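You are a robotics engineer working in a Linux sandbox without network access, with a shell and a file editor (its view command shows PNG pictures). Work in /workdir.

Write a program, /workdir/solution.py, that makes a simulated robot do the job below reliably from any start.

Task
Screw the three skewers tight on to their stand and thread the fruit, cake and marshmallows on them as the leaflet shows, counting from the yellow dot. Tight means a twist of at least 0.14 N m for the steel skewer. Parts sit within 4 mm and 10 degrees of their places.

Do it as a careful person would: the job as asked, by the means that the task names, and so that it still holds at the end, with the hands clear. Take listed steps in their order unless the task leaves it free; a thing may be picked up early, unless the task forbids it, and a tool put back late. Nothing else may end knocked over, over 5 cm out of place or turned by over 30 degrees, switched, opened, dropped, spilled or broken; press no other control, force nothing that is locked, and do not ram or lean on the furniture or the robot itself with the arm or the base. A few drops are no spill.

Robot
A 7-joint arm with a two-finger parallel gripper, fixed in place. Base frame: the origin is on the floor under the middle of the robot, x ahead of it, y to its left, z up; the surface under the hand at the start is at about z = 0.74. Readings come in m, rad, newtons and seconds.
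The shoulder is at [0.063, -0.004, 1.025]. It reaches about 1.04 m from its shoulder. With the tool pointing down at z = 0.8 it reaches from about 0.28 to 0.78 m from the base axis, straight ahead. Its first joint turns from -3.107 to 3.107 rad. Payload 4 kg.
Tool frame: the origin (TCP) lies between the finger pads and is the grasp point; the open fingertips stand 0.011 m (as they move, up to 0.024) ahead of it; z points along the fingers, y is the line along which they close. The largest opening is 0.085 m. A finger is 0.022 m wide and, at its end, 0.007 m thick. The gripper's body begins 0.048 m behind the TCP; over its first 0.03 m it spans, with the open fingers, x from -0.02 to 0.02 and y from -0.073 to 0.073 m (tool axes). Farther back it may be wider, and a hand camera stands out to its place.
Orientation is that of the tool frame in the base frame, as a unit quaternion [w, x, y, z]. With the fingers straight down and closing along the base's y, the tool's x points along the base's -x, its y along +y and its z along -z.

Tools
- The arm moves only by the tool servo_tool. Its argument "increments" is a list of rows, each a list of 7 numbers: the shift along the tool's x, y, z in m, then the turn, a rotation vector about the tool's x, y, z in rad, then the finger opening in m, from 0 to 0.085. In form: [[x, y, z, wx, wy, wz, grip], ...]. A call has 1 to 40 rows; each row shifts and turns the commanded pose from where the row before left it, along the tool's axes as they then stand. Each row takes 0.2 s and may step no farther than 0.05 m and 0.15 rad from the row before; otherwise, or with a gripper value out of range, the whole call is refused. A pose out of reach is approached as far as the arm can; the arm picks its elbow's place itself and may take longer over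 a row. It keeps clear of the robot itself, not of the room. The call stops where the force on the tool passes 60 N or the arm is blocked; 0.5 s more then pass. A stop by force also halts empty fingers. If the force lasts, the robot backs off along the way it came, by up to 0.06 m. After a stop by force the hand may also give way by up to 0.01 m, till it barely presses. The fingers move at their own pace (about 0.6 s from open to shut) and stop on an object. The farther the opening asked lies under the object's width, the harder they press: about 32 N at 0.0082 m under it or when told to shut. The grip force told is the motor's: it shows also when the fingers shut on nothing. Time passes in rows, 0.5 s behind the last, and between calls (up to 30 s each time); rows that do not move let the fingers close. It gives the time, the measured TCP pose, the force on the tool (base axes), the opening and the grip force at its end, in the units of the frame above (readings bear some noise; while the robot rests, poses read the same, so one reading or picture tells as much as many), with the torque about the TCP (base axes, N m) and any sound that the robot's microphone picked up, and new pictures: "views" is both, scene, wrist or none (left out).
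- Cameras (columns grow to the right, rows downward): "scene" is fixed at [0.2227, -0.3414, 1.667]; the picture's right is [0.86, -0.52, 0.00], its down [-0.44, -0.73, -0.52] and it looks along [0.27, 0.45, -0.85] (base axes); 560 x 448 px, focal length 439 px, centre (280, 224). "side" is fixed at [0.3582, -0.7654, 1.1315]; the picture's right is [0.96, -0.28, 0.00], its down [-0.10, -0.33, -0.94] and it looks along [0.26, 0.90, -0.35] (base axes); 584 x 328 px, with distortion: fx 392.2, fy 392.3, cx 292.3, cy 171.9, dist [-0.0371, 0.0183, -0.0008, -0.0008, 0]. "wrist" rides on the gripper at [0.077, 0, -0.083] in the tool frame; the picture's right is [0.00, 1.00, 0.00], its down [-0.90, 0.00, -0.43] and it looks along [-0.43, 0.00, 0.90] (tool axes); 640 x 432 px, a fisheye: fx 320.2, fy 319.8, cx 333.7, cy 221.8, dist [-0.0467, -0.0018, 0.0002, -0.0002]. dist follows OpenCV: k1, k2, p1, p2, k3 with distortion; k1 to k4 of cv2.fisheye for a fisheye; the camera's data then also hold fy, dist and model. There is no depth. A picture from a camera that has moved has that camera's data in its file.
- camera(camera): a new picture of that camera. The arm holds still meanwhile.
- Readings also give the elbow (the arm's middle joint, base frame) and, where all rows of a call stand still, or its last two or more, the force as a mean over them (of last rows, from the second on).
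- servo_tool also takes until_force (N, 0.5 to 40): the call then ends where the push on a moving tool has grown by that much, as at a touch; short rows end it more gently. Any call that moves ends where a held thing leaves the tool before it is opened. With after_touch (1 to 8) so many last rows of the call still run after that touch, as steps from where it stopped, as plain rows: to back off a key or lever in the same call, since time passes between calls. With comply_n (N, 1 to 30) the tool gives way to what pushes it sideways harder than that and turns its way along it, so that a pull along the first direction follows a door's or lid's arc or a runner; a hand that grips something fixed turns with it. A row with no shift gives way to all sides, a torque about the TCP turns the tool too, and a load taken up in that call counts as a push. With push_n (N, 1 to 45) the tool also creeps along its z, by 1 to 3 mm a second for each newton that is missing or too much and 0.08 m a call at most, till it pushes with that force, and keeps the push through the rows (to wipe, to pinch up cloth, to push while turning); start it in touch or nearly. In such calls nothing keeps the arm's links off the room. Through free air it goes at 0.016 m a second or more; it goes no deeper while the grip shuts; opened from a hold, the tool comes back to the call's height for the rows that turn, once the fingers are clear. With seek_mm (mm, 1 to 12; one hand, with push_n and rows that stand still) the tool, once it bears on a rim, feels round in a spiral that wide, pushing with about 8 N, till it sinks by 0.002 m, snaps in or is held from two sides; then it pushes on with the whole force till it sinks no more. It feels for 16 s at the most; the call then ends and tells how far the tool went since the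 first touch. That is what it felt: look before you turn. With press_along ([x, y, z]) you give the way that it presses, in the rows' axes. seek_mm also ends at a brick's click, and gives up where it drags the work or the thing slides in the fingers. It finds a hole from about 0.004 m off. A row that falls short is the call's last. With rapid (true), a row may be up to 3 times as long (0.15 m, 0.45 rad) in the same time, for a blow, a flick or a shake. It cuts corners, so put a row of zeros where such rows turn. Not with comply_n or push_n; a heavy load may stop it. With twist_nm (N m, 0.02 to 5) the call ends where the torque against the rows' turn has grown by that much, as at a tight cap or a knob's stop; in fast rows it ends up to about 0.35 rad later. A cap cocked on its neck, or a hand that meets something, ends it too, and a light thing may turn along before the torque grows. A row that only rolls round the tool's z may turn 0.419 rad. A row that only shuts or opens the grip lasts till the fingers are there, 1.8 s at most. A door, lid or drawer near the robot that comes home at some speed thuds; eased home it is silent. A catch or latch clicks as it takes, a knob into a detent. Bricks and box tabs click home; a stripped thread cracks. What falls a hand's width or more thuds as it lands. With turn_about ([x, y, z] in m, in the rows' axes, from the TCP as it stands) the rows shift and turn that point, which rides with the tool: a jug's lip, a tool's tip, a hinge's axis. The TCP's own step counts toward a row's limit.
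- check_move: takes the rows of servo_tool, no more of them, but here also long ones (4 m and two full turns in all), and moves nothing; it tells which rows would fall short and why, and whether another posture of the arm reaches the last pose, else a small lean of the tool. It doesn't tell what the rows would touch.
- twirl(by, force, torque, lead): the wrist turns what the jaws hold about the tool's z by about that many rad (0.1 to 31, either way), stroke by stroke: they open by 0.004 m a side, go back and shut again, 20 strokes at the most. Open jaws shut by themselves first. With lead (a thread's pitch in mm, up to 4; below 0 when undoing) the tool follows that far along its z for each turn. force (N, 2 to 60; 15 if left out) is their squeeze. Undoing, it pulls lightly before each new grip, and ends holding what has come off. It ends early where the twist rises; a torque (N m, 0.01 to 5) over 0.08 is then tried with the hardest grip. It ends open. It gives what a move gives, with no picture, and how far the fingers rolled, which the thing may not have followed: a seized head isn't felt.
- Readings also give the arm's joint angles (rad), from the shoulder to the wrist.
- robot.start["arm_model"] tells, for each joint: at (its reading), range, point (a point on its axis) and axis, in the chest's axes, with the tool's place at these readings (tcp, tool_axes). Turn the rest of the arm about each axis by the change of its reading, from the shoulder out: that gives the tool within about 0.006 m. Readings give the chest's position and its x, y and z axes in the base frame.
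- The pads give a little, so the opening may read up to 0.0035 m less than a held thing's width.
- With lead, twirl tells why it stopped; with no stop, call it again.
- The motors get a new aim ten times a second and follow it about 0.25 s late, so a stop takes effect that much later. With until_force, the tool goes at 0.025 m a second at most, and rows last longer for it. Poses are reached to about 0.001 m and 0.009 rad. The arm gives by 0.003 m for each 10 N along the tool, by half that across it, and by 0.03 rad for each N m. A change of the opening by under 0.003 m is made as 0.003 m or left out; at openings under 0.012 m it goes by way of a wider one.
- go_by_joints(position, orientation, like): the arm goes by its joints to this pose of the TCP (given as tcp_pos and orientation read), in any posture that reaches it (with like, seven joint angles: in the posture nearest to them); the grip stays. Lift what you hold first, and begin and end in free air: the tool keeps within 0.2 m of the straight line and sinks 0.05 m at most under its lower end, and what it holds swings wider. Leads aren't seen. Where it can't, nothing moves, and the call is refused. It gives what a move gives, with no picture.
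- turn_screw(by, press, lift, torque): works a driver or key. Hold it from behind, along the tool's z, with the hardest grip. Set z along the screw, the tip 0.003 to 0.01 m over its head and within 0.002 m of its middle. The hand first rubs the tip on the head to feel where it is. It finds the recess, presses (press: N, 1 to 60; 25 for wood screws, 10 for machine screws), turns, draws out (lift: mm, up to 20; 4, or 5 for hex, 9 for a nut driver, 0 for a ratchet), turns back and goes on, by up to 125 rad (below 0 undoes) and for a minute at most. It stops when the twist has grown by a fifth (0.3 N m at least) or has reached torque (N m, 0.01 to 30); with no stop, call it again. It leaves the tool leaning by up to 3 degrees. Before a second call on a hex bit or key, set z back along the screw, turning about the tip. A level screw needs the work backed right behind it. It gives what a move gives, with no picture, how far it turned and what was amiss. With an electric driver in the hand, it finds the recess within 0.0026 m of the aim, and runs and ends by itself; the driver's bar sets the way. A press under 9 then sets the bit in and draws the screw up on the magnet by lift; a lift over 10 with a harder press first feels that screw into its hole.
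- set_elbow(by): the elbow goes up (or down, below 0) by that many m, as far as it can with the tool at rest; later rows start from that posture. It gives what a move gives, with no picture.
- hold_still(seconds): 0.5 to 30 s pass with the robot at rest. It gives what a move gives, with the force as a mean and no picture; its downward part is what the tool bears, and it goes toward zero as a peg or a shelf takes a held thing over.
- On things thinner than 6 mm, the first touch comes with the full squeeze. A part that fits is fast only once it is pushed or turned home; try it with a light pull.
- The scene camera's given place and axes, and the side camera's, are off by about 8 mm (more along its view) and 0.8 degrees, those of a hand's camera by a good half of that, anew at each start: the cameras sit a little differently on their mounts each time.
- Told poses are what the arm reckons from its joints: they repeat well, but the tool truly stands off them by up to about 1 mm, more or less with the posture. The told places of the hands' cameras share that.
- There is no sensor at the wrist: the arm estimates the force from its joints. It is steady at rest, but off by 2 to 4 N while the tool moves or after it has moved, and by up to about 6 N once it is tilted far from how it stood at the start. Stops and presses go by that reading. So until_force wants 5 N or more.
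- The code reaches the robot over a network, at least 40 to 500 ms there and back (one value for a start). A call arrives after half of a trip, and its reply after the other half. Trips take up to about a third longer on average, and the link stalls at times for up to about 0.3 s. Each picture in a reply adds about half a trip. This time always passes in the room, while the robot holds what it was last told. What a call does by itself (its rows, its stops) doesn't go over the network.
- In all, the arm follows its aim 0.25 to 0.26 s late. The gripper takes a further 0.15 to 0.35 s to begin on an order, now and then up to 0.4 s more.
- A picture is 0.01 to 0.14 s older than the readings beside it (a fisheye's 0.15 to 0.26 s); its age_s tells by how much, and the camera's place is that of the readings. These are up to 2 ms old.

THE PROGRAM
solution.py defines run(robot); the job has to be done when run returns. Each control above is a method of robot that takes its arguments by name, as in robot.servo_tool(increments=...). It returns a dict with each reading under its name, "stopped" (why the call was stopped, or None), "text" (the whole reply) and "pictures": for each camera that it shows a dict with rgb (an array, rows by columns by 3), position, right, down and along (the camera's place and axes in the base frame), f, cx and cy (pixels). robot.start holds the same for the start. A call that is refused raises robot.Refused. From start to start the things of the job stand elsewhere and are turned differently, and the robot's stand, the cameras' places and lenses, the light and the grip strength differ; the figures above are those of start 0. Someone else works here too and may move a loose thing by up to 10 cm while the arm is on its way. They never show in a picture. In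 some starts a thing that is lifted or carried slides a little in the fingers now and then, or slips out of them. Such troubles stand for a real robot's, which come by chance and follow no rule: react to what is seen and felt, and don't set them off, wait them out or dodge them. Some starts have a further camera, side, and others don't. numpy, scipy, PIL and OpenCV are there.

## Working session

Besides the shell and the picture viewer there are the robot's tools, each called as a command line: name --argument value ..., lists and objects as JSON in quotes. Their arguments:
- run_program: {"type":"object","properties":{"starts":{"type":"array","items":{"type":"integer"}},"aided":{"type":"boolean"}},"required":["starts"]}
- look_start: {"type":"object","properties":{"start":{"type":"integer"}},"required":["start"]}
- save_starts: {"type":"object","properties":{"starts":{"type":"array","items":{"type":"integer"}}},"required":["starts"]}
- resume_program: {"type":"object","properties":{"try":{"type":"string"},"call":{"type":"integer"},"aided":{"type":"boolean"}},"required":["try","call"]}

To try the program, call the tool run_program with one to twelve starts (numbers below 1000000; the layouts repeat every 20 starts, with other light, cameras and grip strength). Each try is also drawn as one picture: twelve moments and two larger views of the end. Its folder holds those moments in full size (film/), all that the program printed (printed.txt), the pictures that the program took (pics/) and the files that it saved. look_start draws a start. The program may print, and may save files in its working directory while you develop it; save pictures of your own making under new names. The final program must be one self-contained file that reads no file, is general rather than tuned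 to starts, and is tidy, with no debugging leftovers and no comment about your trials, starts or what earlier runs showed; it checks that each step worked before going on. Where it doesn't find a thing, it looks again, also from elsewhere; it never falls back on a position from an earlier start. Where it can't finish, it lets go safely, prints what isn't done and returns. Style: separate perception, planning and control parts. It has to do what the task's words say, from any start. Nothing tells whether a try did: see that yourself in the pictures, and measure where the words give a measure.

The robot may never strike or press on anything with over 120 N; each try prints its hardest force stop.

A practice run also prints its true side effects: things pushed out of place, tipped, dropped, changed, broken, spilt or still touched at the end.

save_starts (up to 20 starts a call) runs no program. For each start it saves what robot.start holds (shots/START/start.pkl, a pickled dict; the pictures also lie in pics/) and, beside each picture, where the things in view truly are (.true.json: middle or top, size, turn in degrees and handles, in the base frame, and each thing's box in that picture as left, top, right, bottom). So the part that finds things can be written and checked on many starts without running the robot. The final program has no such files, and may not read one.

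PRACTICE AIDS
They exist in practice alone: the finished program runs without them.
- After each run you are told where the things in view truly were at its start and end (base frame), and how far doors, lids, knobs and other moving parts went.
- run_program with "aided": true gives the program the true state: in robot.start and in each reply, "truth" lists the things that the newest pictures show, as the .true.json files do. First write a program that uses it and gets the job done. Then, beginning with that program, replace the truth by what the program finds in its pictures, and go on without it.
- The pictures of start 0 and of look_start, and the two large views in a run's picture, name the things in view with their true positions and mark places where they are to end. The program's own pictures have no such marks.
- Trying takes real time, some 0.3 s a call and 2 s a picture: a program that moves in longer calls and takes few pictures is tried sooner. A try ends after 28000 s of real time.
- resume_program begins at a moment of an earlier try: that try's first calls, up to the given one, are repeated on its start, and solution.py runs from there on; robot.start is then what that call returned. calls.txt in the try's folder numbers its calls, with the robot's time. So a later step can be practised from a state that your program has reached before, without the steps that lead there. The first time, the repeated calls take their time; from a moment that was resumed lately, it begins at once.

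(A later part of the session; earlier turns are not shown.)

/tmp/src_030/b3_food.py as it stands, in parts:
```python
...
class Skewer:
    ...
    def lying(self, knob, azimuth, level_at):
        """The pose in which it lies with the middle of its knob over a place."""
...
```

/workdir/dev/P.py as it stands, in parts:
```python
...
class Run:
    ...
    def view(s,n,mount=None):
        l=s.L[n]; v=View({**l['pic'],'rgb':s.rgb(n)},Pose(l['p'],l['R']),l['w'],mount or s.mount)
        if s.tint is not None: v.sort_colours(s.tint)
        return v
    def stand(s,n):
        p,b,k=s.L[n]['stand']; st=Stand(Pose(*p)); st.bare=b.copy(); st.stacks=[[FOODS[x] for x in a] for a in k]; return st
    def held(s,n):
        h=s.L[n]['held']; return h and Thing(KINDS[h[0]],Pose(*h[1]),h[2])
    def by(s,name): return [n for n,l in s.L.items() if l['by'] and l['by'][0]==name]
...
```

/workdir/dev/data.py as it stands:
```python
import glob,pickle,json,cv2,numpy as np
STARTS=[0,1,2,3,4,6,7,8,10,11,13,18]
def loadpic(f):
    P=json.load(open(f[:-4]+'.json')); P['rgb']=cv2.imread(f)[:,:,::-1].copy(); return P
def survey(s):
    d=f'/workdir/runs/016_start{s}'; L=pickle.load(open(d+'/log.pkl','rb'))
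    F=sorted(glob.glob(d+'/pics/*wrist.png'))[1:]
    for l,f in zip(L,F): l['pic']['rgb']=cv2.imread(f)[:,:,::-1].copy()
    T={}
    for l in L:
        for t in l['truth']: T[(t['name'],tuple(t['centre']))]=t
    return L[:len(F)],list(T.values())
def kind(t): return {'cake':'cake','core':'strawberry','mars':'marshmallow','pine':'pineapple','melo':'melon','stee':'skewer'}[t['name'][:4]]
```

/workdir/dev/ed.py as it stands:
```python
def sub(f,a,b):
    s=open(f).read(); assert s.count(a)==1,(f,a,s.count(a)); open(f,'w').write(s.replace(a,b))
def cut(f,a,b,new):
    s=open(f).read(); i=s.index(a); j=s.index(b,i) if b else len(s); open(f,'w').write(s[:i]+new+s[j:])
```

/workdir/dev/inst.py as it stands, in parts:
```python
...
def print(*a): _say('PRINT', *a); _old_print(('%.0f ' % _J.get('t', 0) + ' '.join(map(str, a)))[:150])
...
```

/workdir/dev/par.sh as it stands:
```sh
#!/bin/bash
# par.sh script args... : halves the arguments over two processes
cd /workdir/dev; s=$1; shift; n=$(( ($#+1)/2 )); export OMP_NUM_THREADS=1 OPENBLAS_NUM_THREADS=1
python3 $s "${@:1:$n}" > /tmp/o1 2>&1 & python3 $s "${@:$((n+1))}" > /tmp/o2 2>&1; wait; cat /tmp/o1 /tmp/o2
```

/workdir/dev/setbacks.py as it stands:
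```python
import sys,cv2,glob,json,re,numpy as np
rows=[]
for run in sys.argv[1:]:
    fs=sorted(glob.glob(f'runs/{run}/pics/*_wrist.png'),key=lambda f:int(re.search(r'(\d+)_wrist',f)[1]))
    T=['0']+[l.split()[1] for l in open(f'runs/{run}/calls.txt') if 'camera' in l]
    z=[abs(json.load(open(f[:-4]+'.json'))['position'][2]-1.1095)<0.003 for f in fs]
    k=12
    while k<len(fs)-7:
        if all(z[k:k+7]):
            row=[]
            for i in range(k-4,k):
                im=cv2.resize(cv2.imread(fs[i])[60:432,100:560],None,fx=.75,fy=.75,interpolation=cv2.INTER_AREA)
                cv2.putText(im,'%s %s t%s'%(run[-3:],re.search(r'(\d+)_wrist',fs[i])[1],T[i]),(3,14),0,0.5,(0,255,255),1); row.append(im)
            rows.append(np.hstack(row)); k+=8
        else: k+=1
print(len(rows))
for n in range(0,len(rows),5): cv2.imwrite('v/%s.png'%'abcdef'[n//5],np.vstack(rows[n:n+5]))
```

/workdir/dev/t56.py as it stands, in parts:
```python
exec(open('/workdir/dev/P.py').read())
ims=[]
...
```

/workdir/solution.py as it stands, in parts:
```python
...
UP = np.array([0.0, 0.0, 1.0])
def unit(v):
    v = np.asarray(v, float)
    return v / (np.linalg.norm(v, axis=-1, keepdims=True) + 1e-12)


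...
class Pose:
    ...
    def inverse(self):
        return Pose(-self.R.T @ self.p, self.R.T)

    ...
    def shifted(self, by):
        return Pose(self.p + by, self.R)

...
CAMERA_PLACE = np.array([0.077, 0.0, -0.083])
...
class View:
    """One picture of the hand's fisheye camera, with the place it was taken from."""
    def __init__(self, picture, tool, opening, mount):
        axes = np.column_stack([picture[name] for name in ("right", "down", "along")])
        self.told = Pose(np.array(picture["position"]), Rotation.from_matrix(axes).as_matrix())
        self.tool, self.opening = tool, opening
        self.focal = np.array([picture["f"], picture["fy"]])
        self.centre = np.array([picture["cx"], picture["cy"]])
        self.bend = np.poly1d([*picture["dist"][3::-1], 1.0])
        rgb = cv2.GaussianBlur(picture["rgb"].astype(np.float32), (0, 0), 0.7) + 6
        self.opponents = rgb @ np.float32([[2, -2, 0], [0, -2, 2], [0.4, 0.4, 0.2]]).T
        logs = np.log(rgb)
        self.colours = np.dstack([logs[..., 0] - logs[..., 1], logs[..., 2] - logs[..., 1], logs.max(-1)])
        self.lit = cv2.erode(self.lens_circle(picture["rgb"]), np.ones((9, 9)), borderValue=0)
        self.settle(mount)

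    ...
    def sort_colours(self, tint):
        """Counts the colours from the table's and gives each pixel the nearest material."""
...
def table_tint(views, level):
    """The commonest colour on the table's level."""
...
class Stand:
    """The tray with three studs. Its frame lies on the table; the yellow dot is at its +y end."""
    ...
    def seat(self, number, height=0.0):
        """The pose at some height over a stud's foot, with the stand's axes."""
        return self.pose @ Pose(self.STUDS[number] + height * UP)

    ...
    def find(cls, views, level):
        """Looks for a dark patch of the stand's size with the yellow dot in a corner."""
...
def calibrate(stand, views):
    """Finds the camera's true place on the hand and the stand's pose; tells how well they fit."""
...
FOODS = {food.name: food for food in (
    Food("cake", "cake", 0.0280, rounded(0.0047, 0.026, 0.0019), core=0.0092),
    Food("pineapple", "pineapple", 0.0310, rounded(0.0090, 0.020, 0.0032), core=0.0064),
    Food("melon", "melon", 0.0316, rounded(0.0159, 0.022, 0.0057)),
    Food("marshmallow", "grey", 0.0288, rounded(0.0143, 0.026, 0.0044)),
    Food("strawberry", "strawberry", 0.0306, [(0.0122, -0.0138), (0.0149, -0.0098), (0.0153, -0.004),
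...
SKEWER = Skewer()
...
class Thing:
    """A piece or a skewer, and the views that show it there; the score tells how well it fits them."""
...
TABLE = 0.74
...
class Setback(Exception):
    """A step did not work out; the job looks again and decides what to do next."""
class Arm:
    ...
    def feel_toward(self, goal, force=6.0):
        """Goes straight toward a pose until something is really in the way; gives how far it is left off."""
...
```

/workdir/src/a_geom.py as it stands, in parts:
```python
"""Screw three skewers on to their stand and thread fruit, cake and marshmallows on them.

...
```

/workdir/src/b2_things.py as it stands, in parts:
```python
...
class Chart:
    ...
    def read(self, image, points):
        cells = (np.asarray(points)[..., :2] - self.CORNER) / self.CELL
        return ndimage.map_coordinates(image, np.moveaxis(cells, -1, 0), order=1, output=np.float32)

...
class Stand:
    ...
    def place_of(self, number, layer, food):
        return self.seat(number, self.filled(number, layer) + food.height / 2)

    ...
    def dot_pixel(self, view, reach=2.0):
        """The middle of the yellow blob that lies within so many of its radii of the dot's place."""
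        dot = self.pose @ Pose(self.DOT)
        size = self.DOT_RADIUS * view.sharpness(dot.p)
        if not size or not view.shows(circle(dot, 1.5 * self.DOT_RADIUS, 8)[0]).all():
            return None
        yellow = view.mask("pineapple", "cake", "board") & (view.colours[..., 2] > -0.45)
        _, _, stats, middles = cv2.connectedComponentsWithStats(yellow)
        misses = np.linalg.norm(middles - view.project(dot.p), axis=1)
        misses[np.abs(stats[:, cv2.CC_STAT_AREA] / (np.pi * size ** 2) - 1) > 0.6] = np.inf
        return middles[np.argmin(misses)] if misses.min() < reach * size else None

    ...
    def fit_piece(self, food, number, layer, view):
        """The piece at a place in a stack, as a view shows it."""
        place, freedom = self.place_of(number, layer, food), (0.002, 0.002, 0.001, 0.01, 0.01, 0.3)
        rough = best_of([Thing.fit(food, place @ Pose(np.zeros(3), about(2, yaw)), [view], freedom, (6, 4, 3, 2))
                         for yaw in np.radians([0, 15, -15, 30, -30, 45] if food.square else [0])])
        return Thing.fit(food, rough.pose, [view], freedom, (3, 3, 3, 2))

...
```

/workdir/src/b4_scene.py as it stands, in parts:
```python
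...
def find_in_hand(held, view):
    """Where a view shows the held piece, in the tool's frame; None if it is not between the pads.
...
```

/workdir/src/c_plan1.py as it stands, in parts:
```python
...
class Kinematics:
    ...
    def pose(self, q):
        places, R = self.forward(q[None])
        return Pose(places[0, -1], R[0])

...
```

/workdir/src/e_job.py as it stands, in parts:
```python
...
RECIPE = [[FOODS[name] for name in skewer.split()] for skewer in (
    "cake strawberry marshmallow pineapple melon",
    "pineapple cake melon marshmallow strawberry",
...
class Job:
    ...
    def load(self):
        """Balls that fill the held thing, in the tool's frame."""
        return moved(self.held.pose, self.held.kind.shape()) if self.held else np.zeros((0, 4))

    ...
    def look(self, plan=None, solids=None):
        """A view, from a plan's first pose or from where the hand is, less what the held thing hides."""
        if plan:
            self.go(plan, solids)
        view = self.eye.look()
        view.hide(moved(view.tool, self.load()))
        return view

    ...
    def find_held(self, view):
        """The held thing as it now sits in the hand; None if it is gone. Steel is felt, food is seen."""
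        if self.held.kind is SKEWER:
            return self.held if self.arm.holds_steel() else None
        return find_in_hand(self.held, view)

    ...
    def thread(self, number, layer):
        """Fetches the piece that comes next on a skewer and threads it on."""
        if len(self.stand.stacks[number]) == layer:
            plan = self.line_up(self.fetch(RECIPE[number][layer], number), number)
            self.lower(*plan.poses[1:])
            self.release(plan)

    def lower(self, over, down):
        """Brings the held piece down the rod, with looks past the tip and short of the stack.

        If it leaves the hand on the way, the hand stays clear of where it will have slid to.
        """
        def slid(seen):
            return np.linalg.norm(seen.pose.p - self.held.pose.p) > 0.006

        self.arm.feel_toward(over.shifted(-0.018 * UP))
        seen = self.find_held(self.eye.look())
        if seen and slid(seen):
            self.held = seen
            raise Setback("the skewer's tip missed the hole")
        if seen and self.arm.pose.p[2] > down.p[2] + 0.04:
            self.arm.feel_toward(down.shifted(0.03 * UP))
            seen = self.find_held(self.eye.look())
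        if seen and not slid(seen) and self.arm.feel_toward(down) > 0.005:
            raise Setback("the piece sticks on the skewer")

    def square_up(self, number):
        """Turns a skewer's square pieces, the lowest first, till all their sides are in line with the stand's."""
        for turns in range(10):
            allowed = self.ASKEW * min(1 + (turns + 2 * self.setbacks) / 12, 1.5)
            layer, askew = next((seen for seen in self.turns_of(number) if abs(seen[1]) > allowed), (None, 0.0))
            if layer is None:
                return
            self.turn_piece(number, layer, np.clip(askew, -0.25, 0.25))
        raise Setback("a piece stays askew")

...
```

```bash
cd /workdir && cat > dev/t60.py <<'E'
import pickle
exec(open('/workdir/dev/P.py').read())
KN={'cake':'cake','core':'strawberry','mars':'marshmallow','pine':'pineapple','melo':'melon'}
for name in sys.argv[1:]:
    r=Run(name); H=[];F=[]
    for n in r.by('lower'):
        l=r.L[n]; held=r.held(n); st=r.stand(n); v=r.view(n); k=l['errand'][1]; food=held.kind
        seen=find_in_hand(held,v); lying=st.fit_piece(food,k,len(st.stacks[k]),v)
        c=(v.tool@held.pose).p; d=min([np.linalg.norm(t['centre']-c) for t in l['truth'] if KN.get(t['name'][:4])==food.name] or [9])
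        h=seen.score if seen else 0
        if d>0.008 or lying.score>h-0.25: print(name,n,food.name,'off %.0f'%(d*1000),'hand %.2f lying %.2f'%(h,lying.score),'lyingshift %.1f'%(1000*np.linalg.norm(lying.pose.p-st.place_of(k,None,food).p)),'above %.0f'%(1000*(c[2]-lying.pose.p[2])))
        if d<=0.008: H.append(h);F.append(lying.score)
    print(name,len(H),'hand min %.2f'%min(H),'lying max %.2f'%max(F),'least margin %.2f'%min(np.subtract(H,F)))
E
time dev/par.sh t60.py 030_start64 030_start50 030_start54 030_start57 029_start39 029_start40 029_start41 029_start43 029_start44 029_start45 027_start33 027_start35 027_start36 027_start38 | cut -c1-150
```

```text
030_start64 544 melon off 32 hand 0.00 lying 0.84 lyingshift 1.0 above 32
030_start64 577 strawberry off 106 hand 0.00 lying 1.00 lyingshift 1.1 above 106
030_start64 702 marshmallow off 2 hand 0.00 lying 0.30 lyingshift 0.3 above 32
030_start64 756 melon off 32 hand 0.31 lying 0.78 lyingshift 1.7 above 32
030_start64 933 marshmallow off 32 hand 0.50 lying 0.61 lyingshift 0.9 above 32
030_start64 970 strawberry off 32 hand 0.44 lying 1.04 lyingshift 0.6 above 32
030_start64 21 hand min 0.00 lying max 0.58 least margin -0.30
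030_start50 443 cake off 9 hand 0.67 lying 0.44 lyingshift 1.8 above 32
030_start50 534 melon off 33 hand 0.38 lying 0.64 lyingshift 1.8 above 33
030_start50 583 strawberry off 33 hand 0.00 lying 0.80 lyingshift 0.7 above 33
030_start50 620 cake off 2 hand 0.52 lying 0.38 lyingshift 1.0 above 33
030_start50 719 marshmallow off 32 hand 0.39 lying 0.54 lyingshift 1.2 above 33
030_start50 762 melon off 1 hand 0.70 lying 0.46 lyingshift 1.5 above 32
030_start50 849 pineapple off 1 hand 0.72 lying 0.50 lyingshift 1.3 above 32
030_start50 898 marshmallow off 2 hand 0.38 lying 0.49 lyingshift 0.7 above 32
030_start50 23 hand min 0.38 lying max 0.52 least margin -0.12
030_start54 546 pineapple off 1 hand 0.40 lying 0.28 lyingshift 1.6 above 39
030_start54 640 strawberry off 32 hand 0.00 lying 0.59 lyingshift 1.1 above 32
030_start54 722 marshmallow off 3 hand 0.73 lying 0.50 lyingshift 1.2 above 32
030_start54 774 marshmallow off 32 hand 0.40 lying 0.41 lyingshift 1.5 above 32
030_start54 871 cake off 0 hand 0.67 lying 0.50 lyingshift 2.0 above 32
030_start54 969 marshmallow off 31 hand 0.42 lying 0.67 lyingshift 0.4 above 31
030_start54 24 hand min 0.40 lying max 0.50 least margin 0.12
030_start57 531 cake off 6 hand 0.72 lying 0.56 lyingshift 0.6 above 33
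030_start57 643 melon off 1 hand 0.67 lying 0.52 lyingshift 0.6 above 33
030_start57 695 strawberry off 32 hand 0.40 lying 0.82 lyingshift 0.9 above 32
030_start57 875 melon off 2 hand 0.61 lying 0.54 lyingshift 1.5 above 32
030_start57 1029 marshmallow off 2 hand 0.35 lying 0.41 lyingshift 1.2 above 32
030_start57 1147 melon off 33 hand 0.00 lying 0.96 lyingshift 1.1 above 33
030_start57 25 hand min 0.35 lying max 0.56 least margin -0.06
029_start39 501 pineapple off 8 hand 0.46 lying 0.50 lyingshift 1.1 above 32
029_start39 541 melon off 33 hand 0.32 lying 0.75 lyingshift 0.9 above 33
029_start39 620 cake off 0 hand 0.56 lying 0.37 lyingshift 0.7 above 33
029_start39 663 marshmallow off 1 hand 0.41 lying 0.28 lyingshift 0.9 above 31
029_start39 707 marshmallow off 1 hand 0.00 lying 0.47 lyingshift 2.1 above 32
029_start39 743 melon off 32 hand 0.36 lying 0.58 lyingshift 1.8 above 32
029_start39 824 pineapple off 1 hand 0.61 lying 0.38 lyingshift 1.1 above 32
029_start39 882 marshmallow off 9 hand 0.46 lying 0.64 lyingshift 1.3 above 32
029_start39 23 hand min 0.00 lying max 0.47 least margin -0.47
029_start40 496 cake off 12 hand 0.64 lying 0.67 lyingshift 1.9 above 32
029_start40 699 strawberry off 32 hand 0.32 lying 0.81 lyingshift 0.3 above 32
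029_start40 917 melon off 2 hand 0.65 lying 0.50 lyingshift 1.0 above 32
029_start40 960 cake off 2 hand 0.56 lying 0.33 lyingshift 1.0 above 31
029_start40 25 hand min 0.56 lying max 0.56 least margin 0.15
029_start41 497 pineapple off 1 hand 0.51 lying 0.40 lyingshift 2.6 above 32
029_start41 537 melon off 31 hand 0.00 lying 0.62 lyingshift 0.9 above 31
029_start41 583 strawberry off 32 hand 0.31 lying 0.58 lyingshift 1.4 above 32
029_start41 687 marshmallow off 2 hand 0.54 lying 0.37 lyingshift 2.1 above 33
029_start41 731 marshmallow off 2 hand 0.33 lying 0.38 lyingshift 1.1 above 32
029_start41 811 cake off 2 hand 0.62 lying 0.51 lyingshift 1.6 above 32
029_start41 903 marshmallow off 1 hand 0.39 lying 0.40 lyingshift 1.3 above 32
029_start41 25 hand min 0.33 lying max 0.51 least margin -0.05
029_start43 688 marshmallow off 2 hand 0.00 lying 0.38 lyingshift 0.5 above 32
029_start43 766 cake off 1 hand 0.67 lying 0.56 lyingshift 0.8 above 32
029_start43 871 marshmallow off 10 hand 0.81 lying 0.57 lyingshift 2.6 above 32
029_start43 26 hand min 0.00 lying max 0.57 least margin -0.38
029_start44 471 pineapple off 3 hand 0.58 lying 0.43 lyingshift 2.1 above 32
029_start44 532 melon off 2 hand 0.53 lying 0.39 lyingshift 0.3 above 33
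029_start44 563 strawberry off 106 hand 0.00 lying 0.93 lyingshift 1.7 above 107
029_start44 605 cake off 1 hand 0.59 lying 0.36 lyingshift 2.3 above 33
029_start44 646 marshmallow off 32 hand 0.00 lying 0.68 lyingshift 1.4 above 32
029_start44 684 marshmallow off 2 hand 0.36 lying 0.42 lyingshift 0.4 above 32
029_start44 945 marshmallow off 1 hand 0.43 lying 0.51 lyingshift 0.8 above 32
029_start44 24 hand min 0.36 lying max 0.57 least margin -0.08
029_start45 584 cake off 5 hand 0.54 lying 0.40 lyingshift 1.8 above 31
029_start45 637 marshmallow off 15 hand 0.51 lying 0.65 lyingshift 1.1 above 33
029_start45 681 marshmallow off 2 hand 0.47 lying 0.57 lyingshift 1.7 above 32
029_start45 717 melon off 1 hand 0.58 lying 0.40 lyingshift 0.2 above 32
029_start45 755 cake off 1 hand 0.63 lying 0.45 lyingshift 1.2 above 32
029_start45 841 marshmallow off 2 hand 0.53 lying 0.48 lyingshift 1.4 above 32
029_start45 26 hand min 0.47 lying max 0.57 least margin -0.10
027_start33 530 strawberry off 32 hand 0.37 lying 0.77 lyingshift 0.8 above 32
027_start33 659 marshmallow off 1 hand 0.41 lying 0.57 lyingshift 1.2 above 31
027_start33 841 marshmallow off 2 hand 0.47 lying 0.49 lyingshift 1.1 above 31
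027_start33 26 hand min 0.41 lying max 0.63 least margin -0.16
027_start35 567 melon off 2 hand 0.65 lying 0.41 lyingshift 1.6 above 32
027_start35 606 strawberry off 32 hand 0.00 lying 0.63 lyingshift 0.8 above 32
027_start35 707 marshmallow off 1 hand 0.58 lying 0.38 lyingshift 2.0 above 32
027_start35 766 marshmallow off 1 hand 0.43 lying 0.62 lyingshift 1.5 above 32
027_start35 847 cake off 2 hand 0.74 lying 0.59 lyingshift 0.9 above 31
027_start35 26 hand min 0.43 lying max 0.62 least margin -0.18
027_start36 420 cake off 1 hand 0.73 lying 0.49 lyingshift 2.4 above 32
027_start36 505 melon off 2 hand 0.48 lying 0.38 lyingshift 1.0 above 31
027_start36 544 strawberry off 31 hand 0.00 lying 0.55 lyingshift 0.5 above 31
027_start36 636 marshmallow off 2 hand 0.53 lying 0.32 lyingshift 2.2 above 33
027_start36 679 marshmallow off 1 hand 0.51 lying 0.41 lyingshift 0.5 above 32
027_start36 736 melon off 2 hand 0.48 lying 0.33 lyingshift 1.7 above 31
027_start36 774 cake off 1 hand 0.55 lying 0.44 lyingshift 0.7 above 32
027_start36 863 marshmallow off 2 hand 0.49 lying 0.36 lyingshift 1.0 above 33
027_start36 26 hand min 0.48 lying max 0.66 least margin 0.10
027_start38 472 pineapple off 2 hand 0.45 lying 0.29 lyingshift 1.3 above 32
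027_start38 524 melon off 32 hand 0.42 lying 0.86 lyingshift 1.1 above 31
027_start38 569 strawberry off 33 hand 0.00 lying 0.68 lyingshift 1.1 above 33
027_start38 606 cake off 8 hand 0.37 lying 0.51 lyingshift 1.8 above 31
027_start38 652 marshmallow off 33 hand 0.31 lying 0.56 lyingshift 0.9 above 33
027_start38 690 marshmallow off 1 hand 0.54 lying 0.37 lyingshift 1.7 above 32
027_start38 738 melon off 33 hand 0.00 lying 0.62 lyingshift 0.9 above 32
027_start38 775 cake off 1 hand 0.61 lying 0.49 lyingshift 1.2 above 32
027_start38 22 hand min 0.45 lying max 0.50 least margin 0.12
real	0m51.077s
user	1m33.698s
sys	0m1.723s
```

```bash
cd /workdir && cp solution.py /tmp/solution_031.py && cp solution.py dev/solution_031.txt && python3 - <<'E'
exec(open('dev/ed.py').read())
f='src/e_job.py'
sub(f,'self.lower(*plan.poses[1:])','self.lower(number, *plan.poses[1:])')
sub(f,'def lower(self, over, down):','def lower(self, number, over, down):')
cut(f,'        self.arm.feel_toward(over.shifted(-0.018 * UP))','    def square_up','''        self.arm.feel_toward(over.shifted(-0.018 * UP))
        seen = self.find_held(view := self.eye.look())
        if seen and slid(seen):
            self.held = seen
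            raise Setback("the skewer's tip missed the hole")
        if seen and self.arm.pose.p[2] > down.p[2] + 0.04:
            self.arm.feel_toward(down.shifted(0.03 * UP))
            seen = self.find_held(view := self.eye.look())
        on_stack = self.stand.fit_piece(self.held.kind, number, len(self.stand.stacks[number]), view)
        still_held = seen and not slid(seen) and seen.score > on_stack.score
        if still_held and self.arm.feel_toward(down) > 0.005:
            raise Setback("the piece sticks on the skewer")

''')
E
cat > dev/t61.py <<'E'
import pickle,json,re
exec(open('/workdir/dev/P.py').read())
d='/workdir/runs/031_start100/pics/'
fs=sorted(glob.glob(d+'*_wrist.png'),key=lambda f:int(re.search(r'(\d+)_wrist',f)[1]))
Rc=np.column_stack([(0,1,0),unit((-.903,0,-.43)),unit((-.43,0,.903))])
def V(f,w,m=Pose(np.zeros(3))):
    j=json.load(open(f[:-4]+'.json')); j['rgb']=cv2.imread(f)[:,:,::-1].copy()
    R=Rotation.from_matrix(np.column_stack([j['right'],j['down'],j['along']])@Rc.T).as_matrix()
    return View(j,Pose(np.array(j['position'])-R@CAMERA_PLACE,R),w,m)
vs=[V(f,.085) for f in fs[1:14]]; tint=table_tint(vs[:8],TABLE)
for v in vs: v.sort_colours(tint)
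st=Stand.find(vs[:8],TABLE); m,a=calibrate(st,vs); st.bare[:]=False; print(a,st.pose.p)
def W(n): v=V(d+f'{n}_wrist.png',.028,m); v.sort_colours(tint); return v
v=W(499); cake=FOODS['cake']
held=Thing(cake,v.tool.inverse()@st.seat(0,SKEWER.LENGTH+.008+.013))
for n in (499,502,505):
    v=W(n); s=find_in_hand(held,v); print(n,s and (round(s.score,2),np.round((s.pose.p-held.pose.p)*1000,1)),'on stack %.2f'%st.fit_piece(cake,0,0,v).score)
    if n==499: held=s
E
python3 dev/t61.py
```

```text
0.6500721606588169 [0.58439688 0.14946568 0.73998968]
499 (np.float64(1.07), array([-0.1, -0.9, -0.1])) on stack 0.12
502 (np.float64(1.09), array([ 0. , -0.4,  0. ])) on stack 0.15
505 (np.float64(0.45), array([-0.6,  0.5, -0.5])) on stack 0.81
```

```bash
cd /workdir && cat src/[a-e]*.py > solution.py && python3 -c "import solution" && diff solution.py /tmp/solution_031.py; awk 'length>120' solution.py | wc -l; md5sum solution.py
```

```text
2146c2146
<             self.lower(number, *plan.poses[1:])
---
>             self.lower(*plan.poses[1:])
2149c2149
<     def lower(self, number, over, down):
---
>     def lower(self, over, down):
2158c2158
<         seen = self.find_held(view := self.eye.look())
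---
>         seen = self.find_held(self.eye.look())
2164,2167c2164,2165
<             seen = self.find_held(view := self.eye.look())
<         on_stack = self.stand.fit_piece(self.held.kind, number, len(self.stand.stacks[number]), view)
<         still_held = seen and not slid(seen) and seen.score > on_stack.score
<         if still_held and self.arm.feel_toward(down) > 0.005:
---
>             seen = self.find_held(self.eye.look())
>         if seen and not slid(seen) and self.arm.feel_toward(down) > 0.005:
0
3231e5176a910620daec4f96167f93d6  solution.py
```

run_program --starts '[110,111,112,113,114,115,116,117,118,119]'

```text
start 110: the program ran to its end; ended at 1964 s after 1123 calls; force stops 0; side effects: none; picture: runs/032_start110/film.png
truly, at the start (base frame, m): cake cube middle [0.62, 0.132, 0.765], turned -118.0 degrees; cored strawberry middle [0.658, 0.231, 0.754], turned -111.0 degrees; marshmallow middle [0.68, -0.058, 0.753], turned -51.0 degrees; pineapple chunk middle [0.625, -0.359, 0.75], turned -94.0 degrees; melon round middle [0.717, -0.199, 0.751], turned -2.0 degrees; pineapple chunk middle [0.737, -0.291, 0.75], turned 71.0 degrees; cake cube middle [0.761, -0.122, 0.753], turned -6.0 degrees; melon round middle [0.64, -0.45, 0.763], turned 139.0 degrees; marshmallow middle [0.675, 0.171, 0.765], turned 161.0 degrees; cored strawberry middle [0.477, 0.119, 0.754], turned -37.0 degrees; melon round middle [0.774, -0.439, 0.751], turned -104.0 degrees; marshmallow middle [0.731, 0.106, 0.753], turned 51.0 degrees; cake cube middle [0.491, 0.058, 0.754], turned -114.0 degrees; cored strawberry middle [0.754, 0.024, 0.754], turned -82.0 degrees; pineapple chunk middle [0.481, -0.438, 0.75], turned -145.0 degrees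; steel skewer middle [0.75, -0.629, 0.755], turned 143.0 degrees
truly, at the end (base frame, m): cake cube middle [0.585, -0.12, 0.789], turned 89.0 degrees; cored strawberry middle [0.585, -0.12, 0.816], turned -108.0 degrees; marshmallow middle [0.584, -0.2, 0.857], turned -6.0 degrees; pineapple chunk middle [0.584, -0.119, 0.866], turned 0.0 degrees; melon round middle [0.585, -0.12, 0.887], turned -4.0 degrees; pineapple chunk middle [0.584, -0.28, 0.888], turned 91.0 degrees; cake cube middle [0.585, -0.199, 0.809], turned 0.0 degrees; melon round middle [0.585, -0.281, 0.787], turned 147.0 degrees; marshmallow middle [0.586, -0.281, 0.811], turned 119.0 degrees; cored strawberry middle [0.585, -0.2, 0.884], turned -67.0 degrees; melon round middle [0.585, -0.2, 0.833], turned -74.0 degrees; marshmallow middle [0.585, -0.119, 0.843], turned 40.0 degrees; cake cube middle [0.584, -0.279, 0.837], turned -92.0 degrees; cored strawberry middle [0.585, -0.28, 0.864], turned -86.0 degrees; pineapple chunk middle [0.585, -0.2, 0.786], turned -92.0 degrees; steel skewer middle [0.585, -0.28, 0.837], turned -169.0 degrees
set skewer 3 on its stud: the skewer is not in the hand
All three skewers are screwed on and threaded.

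start 111: the program ran to its end; ended at 2046 s after 1148 calls; force stops 0; side effects: none; picture: runs/032_start111/film.png
truly, at the start (base frame, m): cake cube middle [0.551, 0.4, 0.753], turned 74.0 degrees; cored strawberry middle [0.716, 0.066, 0.754], turned -122.0 degrees; marshmallow middle [0.475, 0.257, 0.753], turned 158.0 degrees; pineapple chunk middle [0.463, -0.315, 0.75], turned 69.0 degrees; melon round middle [0.703, -0.449, 0.751], turned 144.0 degrees; pineapple chunk middle [0.769, -0.265, 0.75], turned -131.0 degrees; cake cube middle [0.469, 0.105, 0.753], turned -93.0 degrees; melon round middle [0.741, -0.207, 0.751], turned 161.0 degrees; marshmallow middle [0.651, 0.143, 0.753], turned -179.0 degrees; cored strawberry middle [0.488, 0.366, 0.754], turned 49.0 degrees; melon round middle [0.639, -0.306, 0.755], turned -76.0 degrees; marshmallow middle [0.496, -0.04, 0.753], turned -110.0 degrees; cake cube middle [0.707, 0.392, 0.753], turned -93.0 degrees; cored strawberry middle [0.545, 0.269, 0.766], turned -84.0 degrees; pineapple chunk middle [0.674, -0.114, 0.75], turned 53.0 degrees; steel skewer middle [0.424, -0.358, 0.749], turned 90.0 degrees
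truly, at the end (base frame, m): cake cube middle [0.585, 0.0, 0.809], turned -3.0 degrees; cored strawberry middle [0.584, 0.001, 0.884], turned -75.0 degrees; marshmallow middle [0.585, -0.08, 0.811], turned 176.0 degrees; pineapple chunk middle [0.585, -0.08, 0.888], turned 91.0 degrees; melon round middle [0.585, -0.081, 0.787], turned -156.0 degrees; pineapple chunk middle [0.585, 0.0, 0.786], turned -93.0 degrees; cake cube middle [0.586, 0.08, 0.789], turned 91.0 degrees; melon round middle [0.585, 0.001, 0.833], turned 178.0 degrees; marshmallow middle [0.585, 0.0, 0.857], turned 41.0 degrees; cored strawberry middle [0.584, 0.08, 0.816], turned -9.0 degrees; melon round middle [0.584, 0.079, 0.887], turned -141.0 degrees; marshmallow middle [0.585, 0.079, 0.843], turned -90.0 degrees; cake cube middle [0.585, -0.081, 0.837], turned -90.0 degrees; cored strawberry middle [0.584, -0.08, 0.864], turned -113.0 degrees; pineapple chunk middle [0.585, 0.079, 0.866], turned 90.0 degrees; steel skewer middle [0.585, 0.08, 0.837], turned 150.0 degrees
All three skewers are screwed on and threaded.

start 112: the program ran to its end; ended at 1943 s after 1189 calls; force stops 0; side effects: none; picture: runs/032_start112/film.png
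truly, at the start (base frame, m): cake cube middle [0.74, 0.187, 0.753], turned -129.0 degrees; cored strawberry middle [0.533, 0.333, 0.766], turned -158.0 degrees; marshmallow middle [0.685, 0.206, 0.753], turned -174.0 degrees; pineapple chunk middle [0.693, 0.113, 0.75], turned -81.0 degrees; melon round middle [0.665, -0.272, 0.751], turned -115.0 degrees; pineapple chunk middle [0.697, -0.079, 0.75], turned -101.0 degrees; cake cube middle [0.502, 0.459, 0.753], turned 6.0 degrees; melon round middle [0.746, 0.072, 0.751], turned -55.0 degrees; marshmallow middle [0.622, 0.318, 0.765], turned 52.0 degrees; cored strawberry middle [0.759, 0.308, 0.754], turned -5.0 degrees; melon round middle [0.485, -0.136, 0.751], turned -30.0 degrees; marshmallow middle [0.602, 0.431, 0.765], turned -157.0 degrees; cake cube middle [0.568, 0.515, 0.753], turned 74.0 degrees; cored strawberry middle [0.48, 0.079, 0.754], turned 116.0 degrees; pineapple chunk middle [0.784, -0.16, 0.75], turned 1.0 degrees; steel skewer middle [0.711, -0.165, 0.749], turned -120.0 degrees
truly, at the end (base frame, m): cake cube middle [0.584, 0.019, 0.837], turned -93.0 degrees; cored strawberry middle [0.584, 0.18, 0.816], turned 172.0 degrees; marshmallow middle [0.584, 0.1, 0.857], turned 98.0 degrees; pineapple chunk middle [0.584, 0.02, 0.888], turned -88.0 degrees; melon round middle [0.584, 0.02, 0.787], turned -37.0 degrees; pineapple chunk middle [0.584, 0.099, 0.786], turned -92.0 degrees; cake cube middle [0.584, 0.18, 0.789], turned 3.0 degrees; melon round middle [0.585, 0.1, 0.833], turned -74.0 degrees; marshmallow middle [0.585, 0.02, 0.811], turned 64.0 degrees; cored strawberry middle [0.585, 0.1, 0.884], turned -35.0 degrees; melon round middle [0.585, 0.181, 0.887], turned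 -16.0 degrees; marshmallow middle [0.585, 0.18, 0.843], turned 153.0 degrees; cake cube middle [0.584, 0.099, 0.809], turned -2.0 degrees; cored strawberry middle [0.585, 0.02, 0.864], turned 120.0 degrees; pineapple chunk middle [0.585, 0.18, 0.866], turned 0.0 degrees; steel skewer middle [0.585, 0.1, 0.837], turned -136.0 degrees
thread the melon on skewer 1: the melon is not between the fingers
All three skewers are screwed on and threaded.

start 113: the program ran to its end; ended at 2270 s after 1272 calls; force stops 0; side effects: none; picture: runs/032_start113/film.png
truly, at the start (base frame, m): cake cube middle [0.465, 0.036, 0.753], turned -100.0 degrees; cored strawberry middle [0.508, 0.093, 0.754], turned -162.0 degrees; marshmallow middle [0.601, 0.314, 0.753], turned 75.0 degrees; pineapple chunk middle [0.708, -0.389, 0.75], turned 72.0 degrees; melon round middle [0.478, -0.245, 0.751], turned 170.0 degrees; pineapple chunk middle [0.607, -0.488, 0.757], turned 41.0 degrees; cake cube middle [0.586, 0.059, 0.753], turned 9.0 degrees; melon round middle [0.641, -0.549, 0.751], turned 92.0 degrees; marshmallow middle [0.741, 0.223, 0.753], turned 75.0 degrees; cored strawberry middle [0.655, 0.33, 0.754], turned 124.0 degrees; melon round middle [0.49, -0.344, 0.751], turned -42.0 degrees; marshmallow middle [0.754, -0.073, 0.753], turned -102.0 degrees; cake cube middle [0.482, 0.22, 0.753], turned 0.0 degrees; cored strawberry middle [0.511, 0.301, 0.754], turned 174.0 degrees; pineapple chunk middle [0.498, -0.157, 0.75], turned -87.0 degrees; steel skewer middle [0.757, -0.287, 0.749], turned 179.0 degrees
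truly, at the end (base frame, m): cake cube middle [0.586, -0.02, 0.789], turned 94.0 degrees; cored strawberry middle [0.585, -0.1, 0.884], turned -165.0 degrees; marshmallow middle [0.586, -0.18, 0.811], turned 42.0 degrees; pineapple chunk middle [0.585, -0.099, 0.786], turned 92.0 degrees; melon round middle [0.584, -0.1, 0.833], turned -87.0 degrees; pineapple chunk middle [0.585, -0.18, 0.888], turned 90.0 degrees; cake cube middle [0.585, -0.18, 0.837], turned 91.0 degrees; melon round middle [0.585, -0.02, 0.887], turned 122.0 degrees; marshmallow middle [0.585, -0.1, 0.857], turned 68.0 degrees; cored strawberry middle [0.585, -0.02, 0.816], turned 82.0 degrees; melon round middle [0.584, -0.18, 0.787], turned -15.0 degrees; marshmallow middle [0.585, -0.02, 0.843], turned -126.0 degrees; cake cube middle [0.586, -0.101, 0.809], turned 4.0 degrees; cored strawberry middle [0.586, -0.181, 0.864], turned 85.0 degrees; pineapple chunk middle [0.585, -0.02, 0.866], turned -89.0 degrees; steel skewer middle [0.585, -0.18, 0.837], turned 179.0 degrees
set skewer 1 on its stud: the skewer is not in the hand
square the pieces on skewer 1: go_by_joints was refused: it found no way there; nothing moved
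thread the marshmallow on skewer 2: the skewer's tip missed the hole
All three skewers are screwed on and threaded.

start 114: the program ran to its end; ended at 2258 s after 1231 calls; force stops 0; side effects: none; picture: runs/032_start114/film.png
truly, at the start (base frame, m): cake cube middle [0.488, 0.184, 0.753], turned -128.0 degrees; cored strawberry middle [0.61, 0.419, 0.754], turned -34.0 degrees; marshmallow middle [0.666, 0.216, 0.765], turned 50.0 degrees; pineapple chunk middle [0.606, -0.212, 0.762], turned -5.0 degrees; melon round middle [0.745, 0.017, 0.751], turned 102.0 degrees; pineapple chunk middle [0.689, -0.142, 0.75], turned -139.0 degrees; cake cube middle [0.685, 0.138, 0.753], turned 26.0 degrees; melon round middle [0.699, -0.056, 0.751], turned -98.0 degrees; marshmallow middle [0.75, 0.338, 0.753], turned 5.0 degrees; cored strawberry middle [0.477, 0.239, 0.754], turned 98.0 degrees; melon round middle [0.454, -0.257, 0.751], turned -46.0 degrees; marshmallow middle [0.761, 0.181, 0.753], turned 11.0 degrees; cake cube middle [0.76, 0.104, 0.753], turned -15.0 degrees; cored strawberry middle [0.478, -0.007, 0.754], turned -54.0 degrees; pineapple chunk middle [0.744, -0.259, 0.75], turned -10.0 degrees; steel skewer middle [0.476, -0.335, 0.749], turned -37.0 degrees
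truly, at the end (base frame, m): cake cube middle [0.584, -0.08, 0.837], turned -177.0 degrees; cored strawberry middle [0.583, 0.081, 0.816], turned -100.0 degrees; marshmallow middle [0.585, -0.08, 0.811], turned 51.0 degrees; pineapple chunk middle [0.584, 0.0, 0.786], turned 4.0 degrees; melon round middle [0.584, 0.0, 0.833], turned 97.0 degrees; pineapple chunk middle [0.584, -0.08, 0.888], turned -89.0 degrees; cake cube middle [0.584, 0.0, 0.809], turned 95.0 degrees; melon round middle [0.583, 0.08, 0.887], turned -80.0 degrees; marshmallow middle [0.582, 0.079, 0.843], turned -26.0 degrees; cored strawberry middle [0.585, -0.079, 0.864], turned 68.0 degrees; melon round middle [0.585, -0.08, 0.787], turned 31.0 degrees; marshmallow middle [0.584, 0.0, 0.857], turned 51.0 degrees; cake cube middle [0.583, 0.081, 0.789], turned -90.0 degrees; cored strawberry middle [0.584, 0.001, 0.884], turned -41.0 degrees; pineapple chunk middle [0.583, 0.079, 0.866], turned 1.0 degrees; steel skewer middle [0.583, 0.08, 0.837], turned 169.0 degrees
set skewer 2 on its stud: things are no longer where they were seen
All three skewers are screwed on and threaded.

start 115: the program ran to its end; ended at 1970 s after 1145 calls; force stops 0; side effects: none; picture: runs/032_start115/film.png
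truly, at the start (base frame, m): cake cube middle [0.601, 0.296, 0.765], turned 28.0 degrees; cored strawberry middle [0.556, 0.511, 0.754], turned 129.0 degrees; marshmallow middle [0.605, 0.531, 0.753], turned 172.0 degrees; pineapple chunk middle [0.464, -0.049, 0.75], turned -113.0 degrees; melon round middle [0.79, -0.133, 0.751], turned -133.0 degrees; pineapple chunk middle [0.697, -0.075, 0.75], turned -110.0 degrees; cake cube middle [0.735, 0.425, 0.765], turned 36.0 degrees; melon round middle [0.612, -0.322, 0.751], turned 58.0 degrees; marshmallow middle [0.671, 0.245, 0.753], turned -84.0 degrees; cored strawberry middle [0.462, 0.159, 0.754], turned 116.0 degrees; melon round middle [0.688, 0.063, 0.751], turned 53.0 degrees; marshmallow middle [0.67, 0.37, 0.765], turned 40.0 degrees; cake cube middle [0.704, 0.303, 0.765], turned -5.0 degrees; cored strawberry middle [0.684, 0.162, 0.754], turned -123.0 degrees; pineapple chunk middle [0.5, -0.198, 0.75], turned -128.0 degrees; steel skewer middle [0.618, -0.405, 0.749], turned -39.0 degrees
truly, at the end (base frame, m): cake cube middle [0.585, 0.179, 0.789], turned -1.0 degrees; cored strawberry middle [0.585, 0.1, 0.884], turned 33.0 degrees; marshmallow middle [0.585, 0.099, 0.857], turned -67.0 degrees; pineapple chunk middle [0.585, 0.18, 0.866], turned -90.0 degrees; melon round middle [0.585, 0.019, 0.787], turned -87.0 degrees; pineapple chunk middle [0.585, 0.1, 0.786], turned -88.0 degrees; cake cube middle [0.585, 0.099, 0.809], turned 4.0 degrees; melon round middle [0.585, 0.099, 0.833], turned 49.0 degrees; marshmallow middle [0.585, 0.18, 0.843], turned -135.0 degrees; cored strawberry middle [0.585, 0.179, 0.816], turned 154.0 degrees; melon round middle [0.584, 0.18, 0.887], turned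 10.0 degrees; marshmallow middle [0.585, 0.019, 0.811], turned 60.0 degrees; cake cube middle [0.585, 0.018, 0.837], turned 0.0 degrees; cored strawberry middle [0.585, 0.019, 0.864], turned -138.0 degrees; pineapple chunk middle [0.585, 0.02, 0.888], turned -89.0 degrees; steel skewer middle [0.585, 0.099, 0.837], turned -117.0 degrees
All three skewers are screwed on and threaded.

start 116: the program ran to its end; ended at 1871 s after 1087 calls; force stops 0; side effects: none; picture: runs/032_start116/film.png
truly, at the start (base frame, m): cake cube middle [0.632, 0.348, 0.765], turned 160.0 degrees; cored strawberry middle [0.504, 0.5, 0.754], turned 134.0 degrees; marshmallow middle [0.733, 0.503, 0.753], turned -145.0 degrees; pineapple chunk middle [0.482, -0.287, 0.75], turned -123.0 degrees; melon round middle [0.509, -0.082, 0.751], turned 37.0 degrees; pineapple chunk middle [0.633, -0.108, 0.762], turned 96.0 degrees; cake cube middle [0.72, 0.26, 0.753], turned 11.0 degrees; melon round middle [0.56, -0.166, 0.763], turned -154.0 degrees; marshmallow middle [0.753, 0.413, 0.753], turned 157.0 degrees; cored strawberry middle [0.587, 0.509, 0.754], turned -170.0 degrees; melon round middle [0.765, -0.158, 0.751], turned -4.0 degrees; marshmallow middle [0.691, 0.019, 0.753], turned 104.0 degrees; cake cube middle [0.529, 0.241, 0.754], turned 177.0 degrees; cored strawberry middle [0.479, 0.321, 0.754], turned -82.0 degrees; pineapple chunk middle [0.557, -0.301, 0.75], turned -160.0 degrees; steel skewer middle [0.718, 0.076, 0.749], turned -16.0 degrees
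truly, at the end (base frame, m): cake cube middle [0.584, 0.179, 0.789], turned -180.0 degrees; cored strawberry middle [0.584, 0.1, 0.884], turned 134.0 degrees; marshmallow middle [0.585, 0.18, 0.843], turned -177.0 degrees; pineapple chunk middle [0.584, 0.18, 0.866], turned -90.0 degrees; melon round middle [0.584, 0.18, 0.887], turned 82.0 degrees; pineapple chunk middle [0.584, 0.101, 0.786], turned 88.0 degrees; cake cube middle [0.584, 0.02, 0.837], turned -91.0 degrees; melon round middle [0.584, 0.1, 0.833], turned -159.0 degrees; marshmallow middle [0.584, 0.021, 0.811], turned 155.0 degrees; cored strawberry middle [0.584, 0.02, 0.864], turned 148.0 degrees; melon round middle [0.583, 0.02, 0.787], turned 41.0 degrees; marshmallow middle [0.584, 0.099, 0.857], turned 31.0 degrees; cake cube middle [0.584, 0.1, 0.809], turned 180.0 degrees; cored strawberry middle [0.584, 0.179, 0.816], turned -94.0 degrees; pineapple chunk middle [0.584, 0.02, 0.888], turned -89.0 degrees; steel skewer middle [0.584, 0.18, 0.837], turned 166.0 degrees
All three skewers are screwed on and threaded.

start 117: the program ran to its end; ended at 2026 s after 1152 calls; force stops 0; side effects: none; picture: runs/032_start117/film.png
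truly, at the start (base frame, m): cake cube middle [0.49, 0.22, 0.753], turned -148.0 degrees; cored strawberry middle [0.693, 0.361, 0.766], turned -124.0 degrees; marshmallow middle [0.544, 0.355, 0.765], turned 56.0 degrees; pineapple chunk middle [0.803, -0.017, 0.75], turned 171.0 degrees; melon round middle [0.475, 0.014, 0.751], turned 108.0 degrees; pineapple chunk middle [0.681, -0.093, 0.75], turned 175.0 degrees; cake cube middle [0.766, 0.533, 0.753], turned 175.0 degrees; melon round middle [0.709, 0.182, 0.751], turned 3.0 degrees; marshmallow middle [0.561, 0.523, 0.765], turned 86.0 degrees; cored strawberry middle [0.461, 0.172, 0.754], turned 88.0 degrees; melon round middle [0.672, -0.03, 0.751], turned -59.0 degrees; marshmallow middle [0.505, 0.504, 0.753], turned 117.0 degrees; cake cube middle [0.755, 0.347, 0.753], turned -79.0 degrees; cored strawberry middle [0.498, 0.442, 0.754], turned 154.0 degrees; pineapple chunk middle [0.495, 0.107, 0.75], turned 149.0 degrees; steel skewer middle [0.786, -0.06, 0.749], turned 39.0 degrees
truly, at the end (base frame, m): cake cube middle [0.585, 0.228, 0.789], turned -89.0 degrees; cored strawberry middle [0.585, 0.23, 0.816], turned -142.0 degrees; marshmallow middle [0.585, 0.07, 0.811], turned 68.0 degrees; pineapple chunk middle [0.584, 0.229, 0.866], turned 180.0 degrees; melon round middle [0.586, 0.07, 0.787], turned 138.0 degrees; pineapple chunk middle [0.586, 0.149, 0.786], turned 180.0 degrees; cake cube middle [0.586, 0.07, 0.837], turned -89.0 degrees; melon round middle [0.586, 0.15, 0.833], turned 69.0 degrees; marshmallow middle [0.585, 0.23, 0.843], turned 42.0 degrees; cored strawberry middle [0.586, 0.069, 0.864], turned 71.0 degrees; melon round middle [0.584, 0.229, 0.887], turned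 -45.0 degrees; marshmallow middle [0.585, 0.149, 0.857], turned 126.0 degrees; cake cube middle [0.585, 0.149, 0.809], turned -89.0 degrees; cored strawberry middle [0.585, 0.15, 0.884], turned 155.0 degrees; pineapple chunk middle [0.585, 0.07, 0.888], turned -180.0 degrees; steel skewer middle [0.586, 0.069, 0.837], turned 155.0 degrees
All three skewers are screwed on and threaded.

start 118: the program ran to its end; ended at 2133 s after 1275 calls; force stops 0; side effects: none; picture: runs/032_start118/film.png
truly, at the start (base frame, m): cake cube middle [0.503, 0.486, 0.754], turned -75.0 degrees; cored strawberry middle [0.624, 0.457, 0.766], turned 72.0 degrees; marshmallow middle [0.683, 0.626, 0.753], turned -175.0 degrees; pineapple chunk middle [0.623, -0.07, 0.762], turned 52.0 degrees; melon round middle [0.497, 0.025, 0.751], turned -150.0 degrees; pineapple chunk middle [0.468, -0.122, 0.75], turned 101.0 degrees; cake cube middle [0.404, 0.224, 0.753], turned -117.0 degrees; melon round middle [0.72, 0.272, 0.751], turned -130.0 degrees; marshmallow middle [0.482, 0.307, 0.753], turned -162.0 degrees; cored strawberry middle [0.676, 0.337, 0.754], turned -19.0 degrees; melon round middle [0.729, -0.148, 0.751], turned -173.0 degrees; marshmallow middle [0.593, 0.608, 0.753], turned -175.0 degrees; cake cube middle [0.492, 0.557, 0.753], turned 27.0 degrees; cored strawberry middle [0.484, 0.394, 0.754], turned -50.0 degrees; pineapple chunk middle [0.512, -0.066, 0.756], turned -90.0 degrees; steel skewer middle [0.453, 0.182, 0.749], turned 108.0 degrees
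truly, at the end (base frame, m): cake cube middle [0.585, 0.28, 0.789], turned 85.0 degrees; cored strawberry middle [0.585, 0.28, 0.816], turned 34.0 degrees; marshmallow middle [0.584, 0.199, 0.857], turned 38.0 degrees; pineapple chunk middle [0.585, 0.2, 0.786], turned 88.0 degrees; melon round middle [0.584, 0.199, 0.833], turned -115.0 degrees; pineapple chunk middle [0.584, 0.28, 0.866], turned 90.0 degrees; cake cube middle [0.582, 0.12, 0.837], turned -92.0 degrees; melon round middle [0.585, 0.281, 0.887], turned -73.0 degrees; marshmallow middle [0.583, 0.119, 0.811], turned -95.0 degrees; cored strawberry middle [0.583, 0.2, 0.884], turned -34.0 degrees; melon round middle [0.583, 0.12, 0.787], turned 172.0 degrees; marshmallow middle [0.586, 0.28, 0.843], turned 111.0 degrees; cake cube middle [0.584, 0.201, 0.809], turned -1.0 degrees; cored strawberry middle [0.582, 0.12, 0.864], turned -79.0 degrees; pineapple chunk middle [0.583, 0.121, 0.888], turned -89.0 degrees; steel skewer middle [0.585, 0.28, 0.837], turned 180.0 degrees
set skewer 3 on its stud: the skewer is not in the hand
thread the pineapple on skewer 2: the pineapple is not in the hand
thread the pineapple on skewer 1: the pineapple is not between the fingers
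thread the marshmallow on skewer 2: the marshmallow is not in the hand
All three skewers are screwed on and threaded.

start 119: the program ran to its end; ended at 1772 s after 1057 calls; force stops 0; side effects: none; picture: runs/032_start119/film.png
truly, at the start (base frame, m): cake cube middle [0.473, 0.552, 0.753], turned -10.0 degrees; cored strawberry middle [0.585, 0.6, 0.754], turned -153.0 degrees; marshmallow middle [0.745, 0.538, 0.753], turned 105.0 degrees; pineapple chunk middle [0.668, 0.102, 0.75], turned 0.0 degrees; melon round middle [0.517, -0.014, 0.763], turned -173.0 degrees; pineapple chunk middle [0.399, -0.079, 0.762], turned 151.0 degrees; cake cube middle [0.495, 0.371, 0.753], turned 154.0 degrees; melon round middle [0.388, 0.098, 0.751], turned 96.0 degrees; marshmallow middle [0.687, 0.167, 0.753], turned -41.0 degrees; cored strawberry middle [0.7, 0.293, 0.754], turned 148.0 degrees; melon round middle [0.781, -0.065, 0.751], turned 119.0 degrees; marshmallow middle [0.745, 0.238, 0.753], turned -114.0 degrees; cake cube middle [0.464, 0.215, 0.753], turned 1.0 degrees; cored strawberry middle [0.523, 0.6, 0.754], turned 29.0 degrees; pineapple chunk middle [0.568, -0.039, 0.75], turned -135.0 degrees; steel skewer middle [0.439, 0.156, 0.749], turned -2.0 degrees
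truly, at the end (base frame, m): cake cube middle [0.584, 0.28, 0.789], turned -89.0 degrees; cored strawberry middle [0.585, 0.199, 0.884], turned 148.0 degrees; marshmallow middle [0.584, 0.199, 0.857], turned -68.0 degrees; pineapple chunk middle [0.583, 0.28, 0.866], turned -1.0 degrees; melon round middle [0.584, 0.2, 0.833], turned 143.0 degrees; pineapple chunk middle [0.584, 0.199, 0.786], turned 92.0 degrees; cake cube middle [0.584, 0.199, 0.809], turned 90.0 degrees; melon round middle [0.584, 0.28, 0.887], turned 37.0 degrees; marshmallow middle [0.584, 0.28, 0.843], turned 47.0 degrees; cored strawberry middle [0.585, 0.12, 0.864], turned 132.0 degrees; melon round middle [0.585, 0.121, 0.787], turned 161.0 degrees; marshmallow middle [0.584, 0.12, 0.811], turned -83.0 degrees; cake cube middle [0.584, 0.12, 0.837], turned 1.0 degrees; cored strawberry middle [0.584, 0.281, 0.816], turned -32.0 degrees; pineapple chunk middle [0.584, 0.12, 0.888], turned -91.0 degrees; steel skewer middle [0.584, 0.12, 0.837], turned 146.0 degrees
All three skewers are screwed on and threaded.
```

```bash
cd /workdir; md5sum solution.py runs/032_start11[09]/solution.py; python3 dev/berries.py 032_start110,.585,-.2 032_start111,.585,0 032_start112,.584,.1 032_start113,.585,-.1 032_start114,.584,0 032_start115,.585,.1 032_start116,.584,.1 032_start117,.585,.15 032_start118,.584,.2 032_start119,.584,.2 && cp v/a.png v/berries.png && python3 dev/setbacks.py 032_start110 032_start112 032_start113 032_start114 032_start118
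```

```text
3231e5176a910620daec4f96167f93d6  solution.py
3231e5176a910620daec4f96167f93d6  runs/032_start110/solution.py
3231e5176a910620daec4f96167f93d6  runs/032_start119/solution.py
10
```

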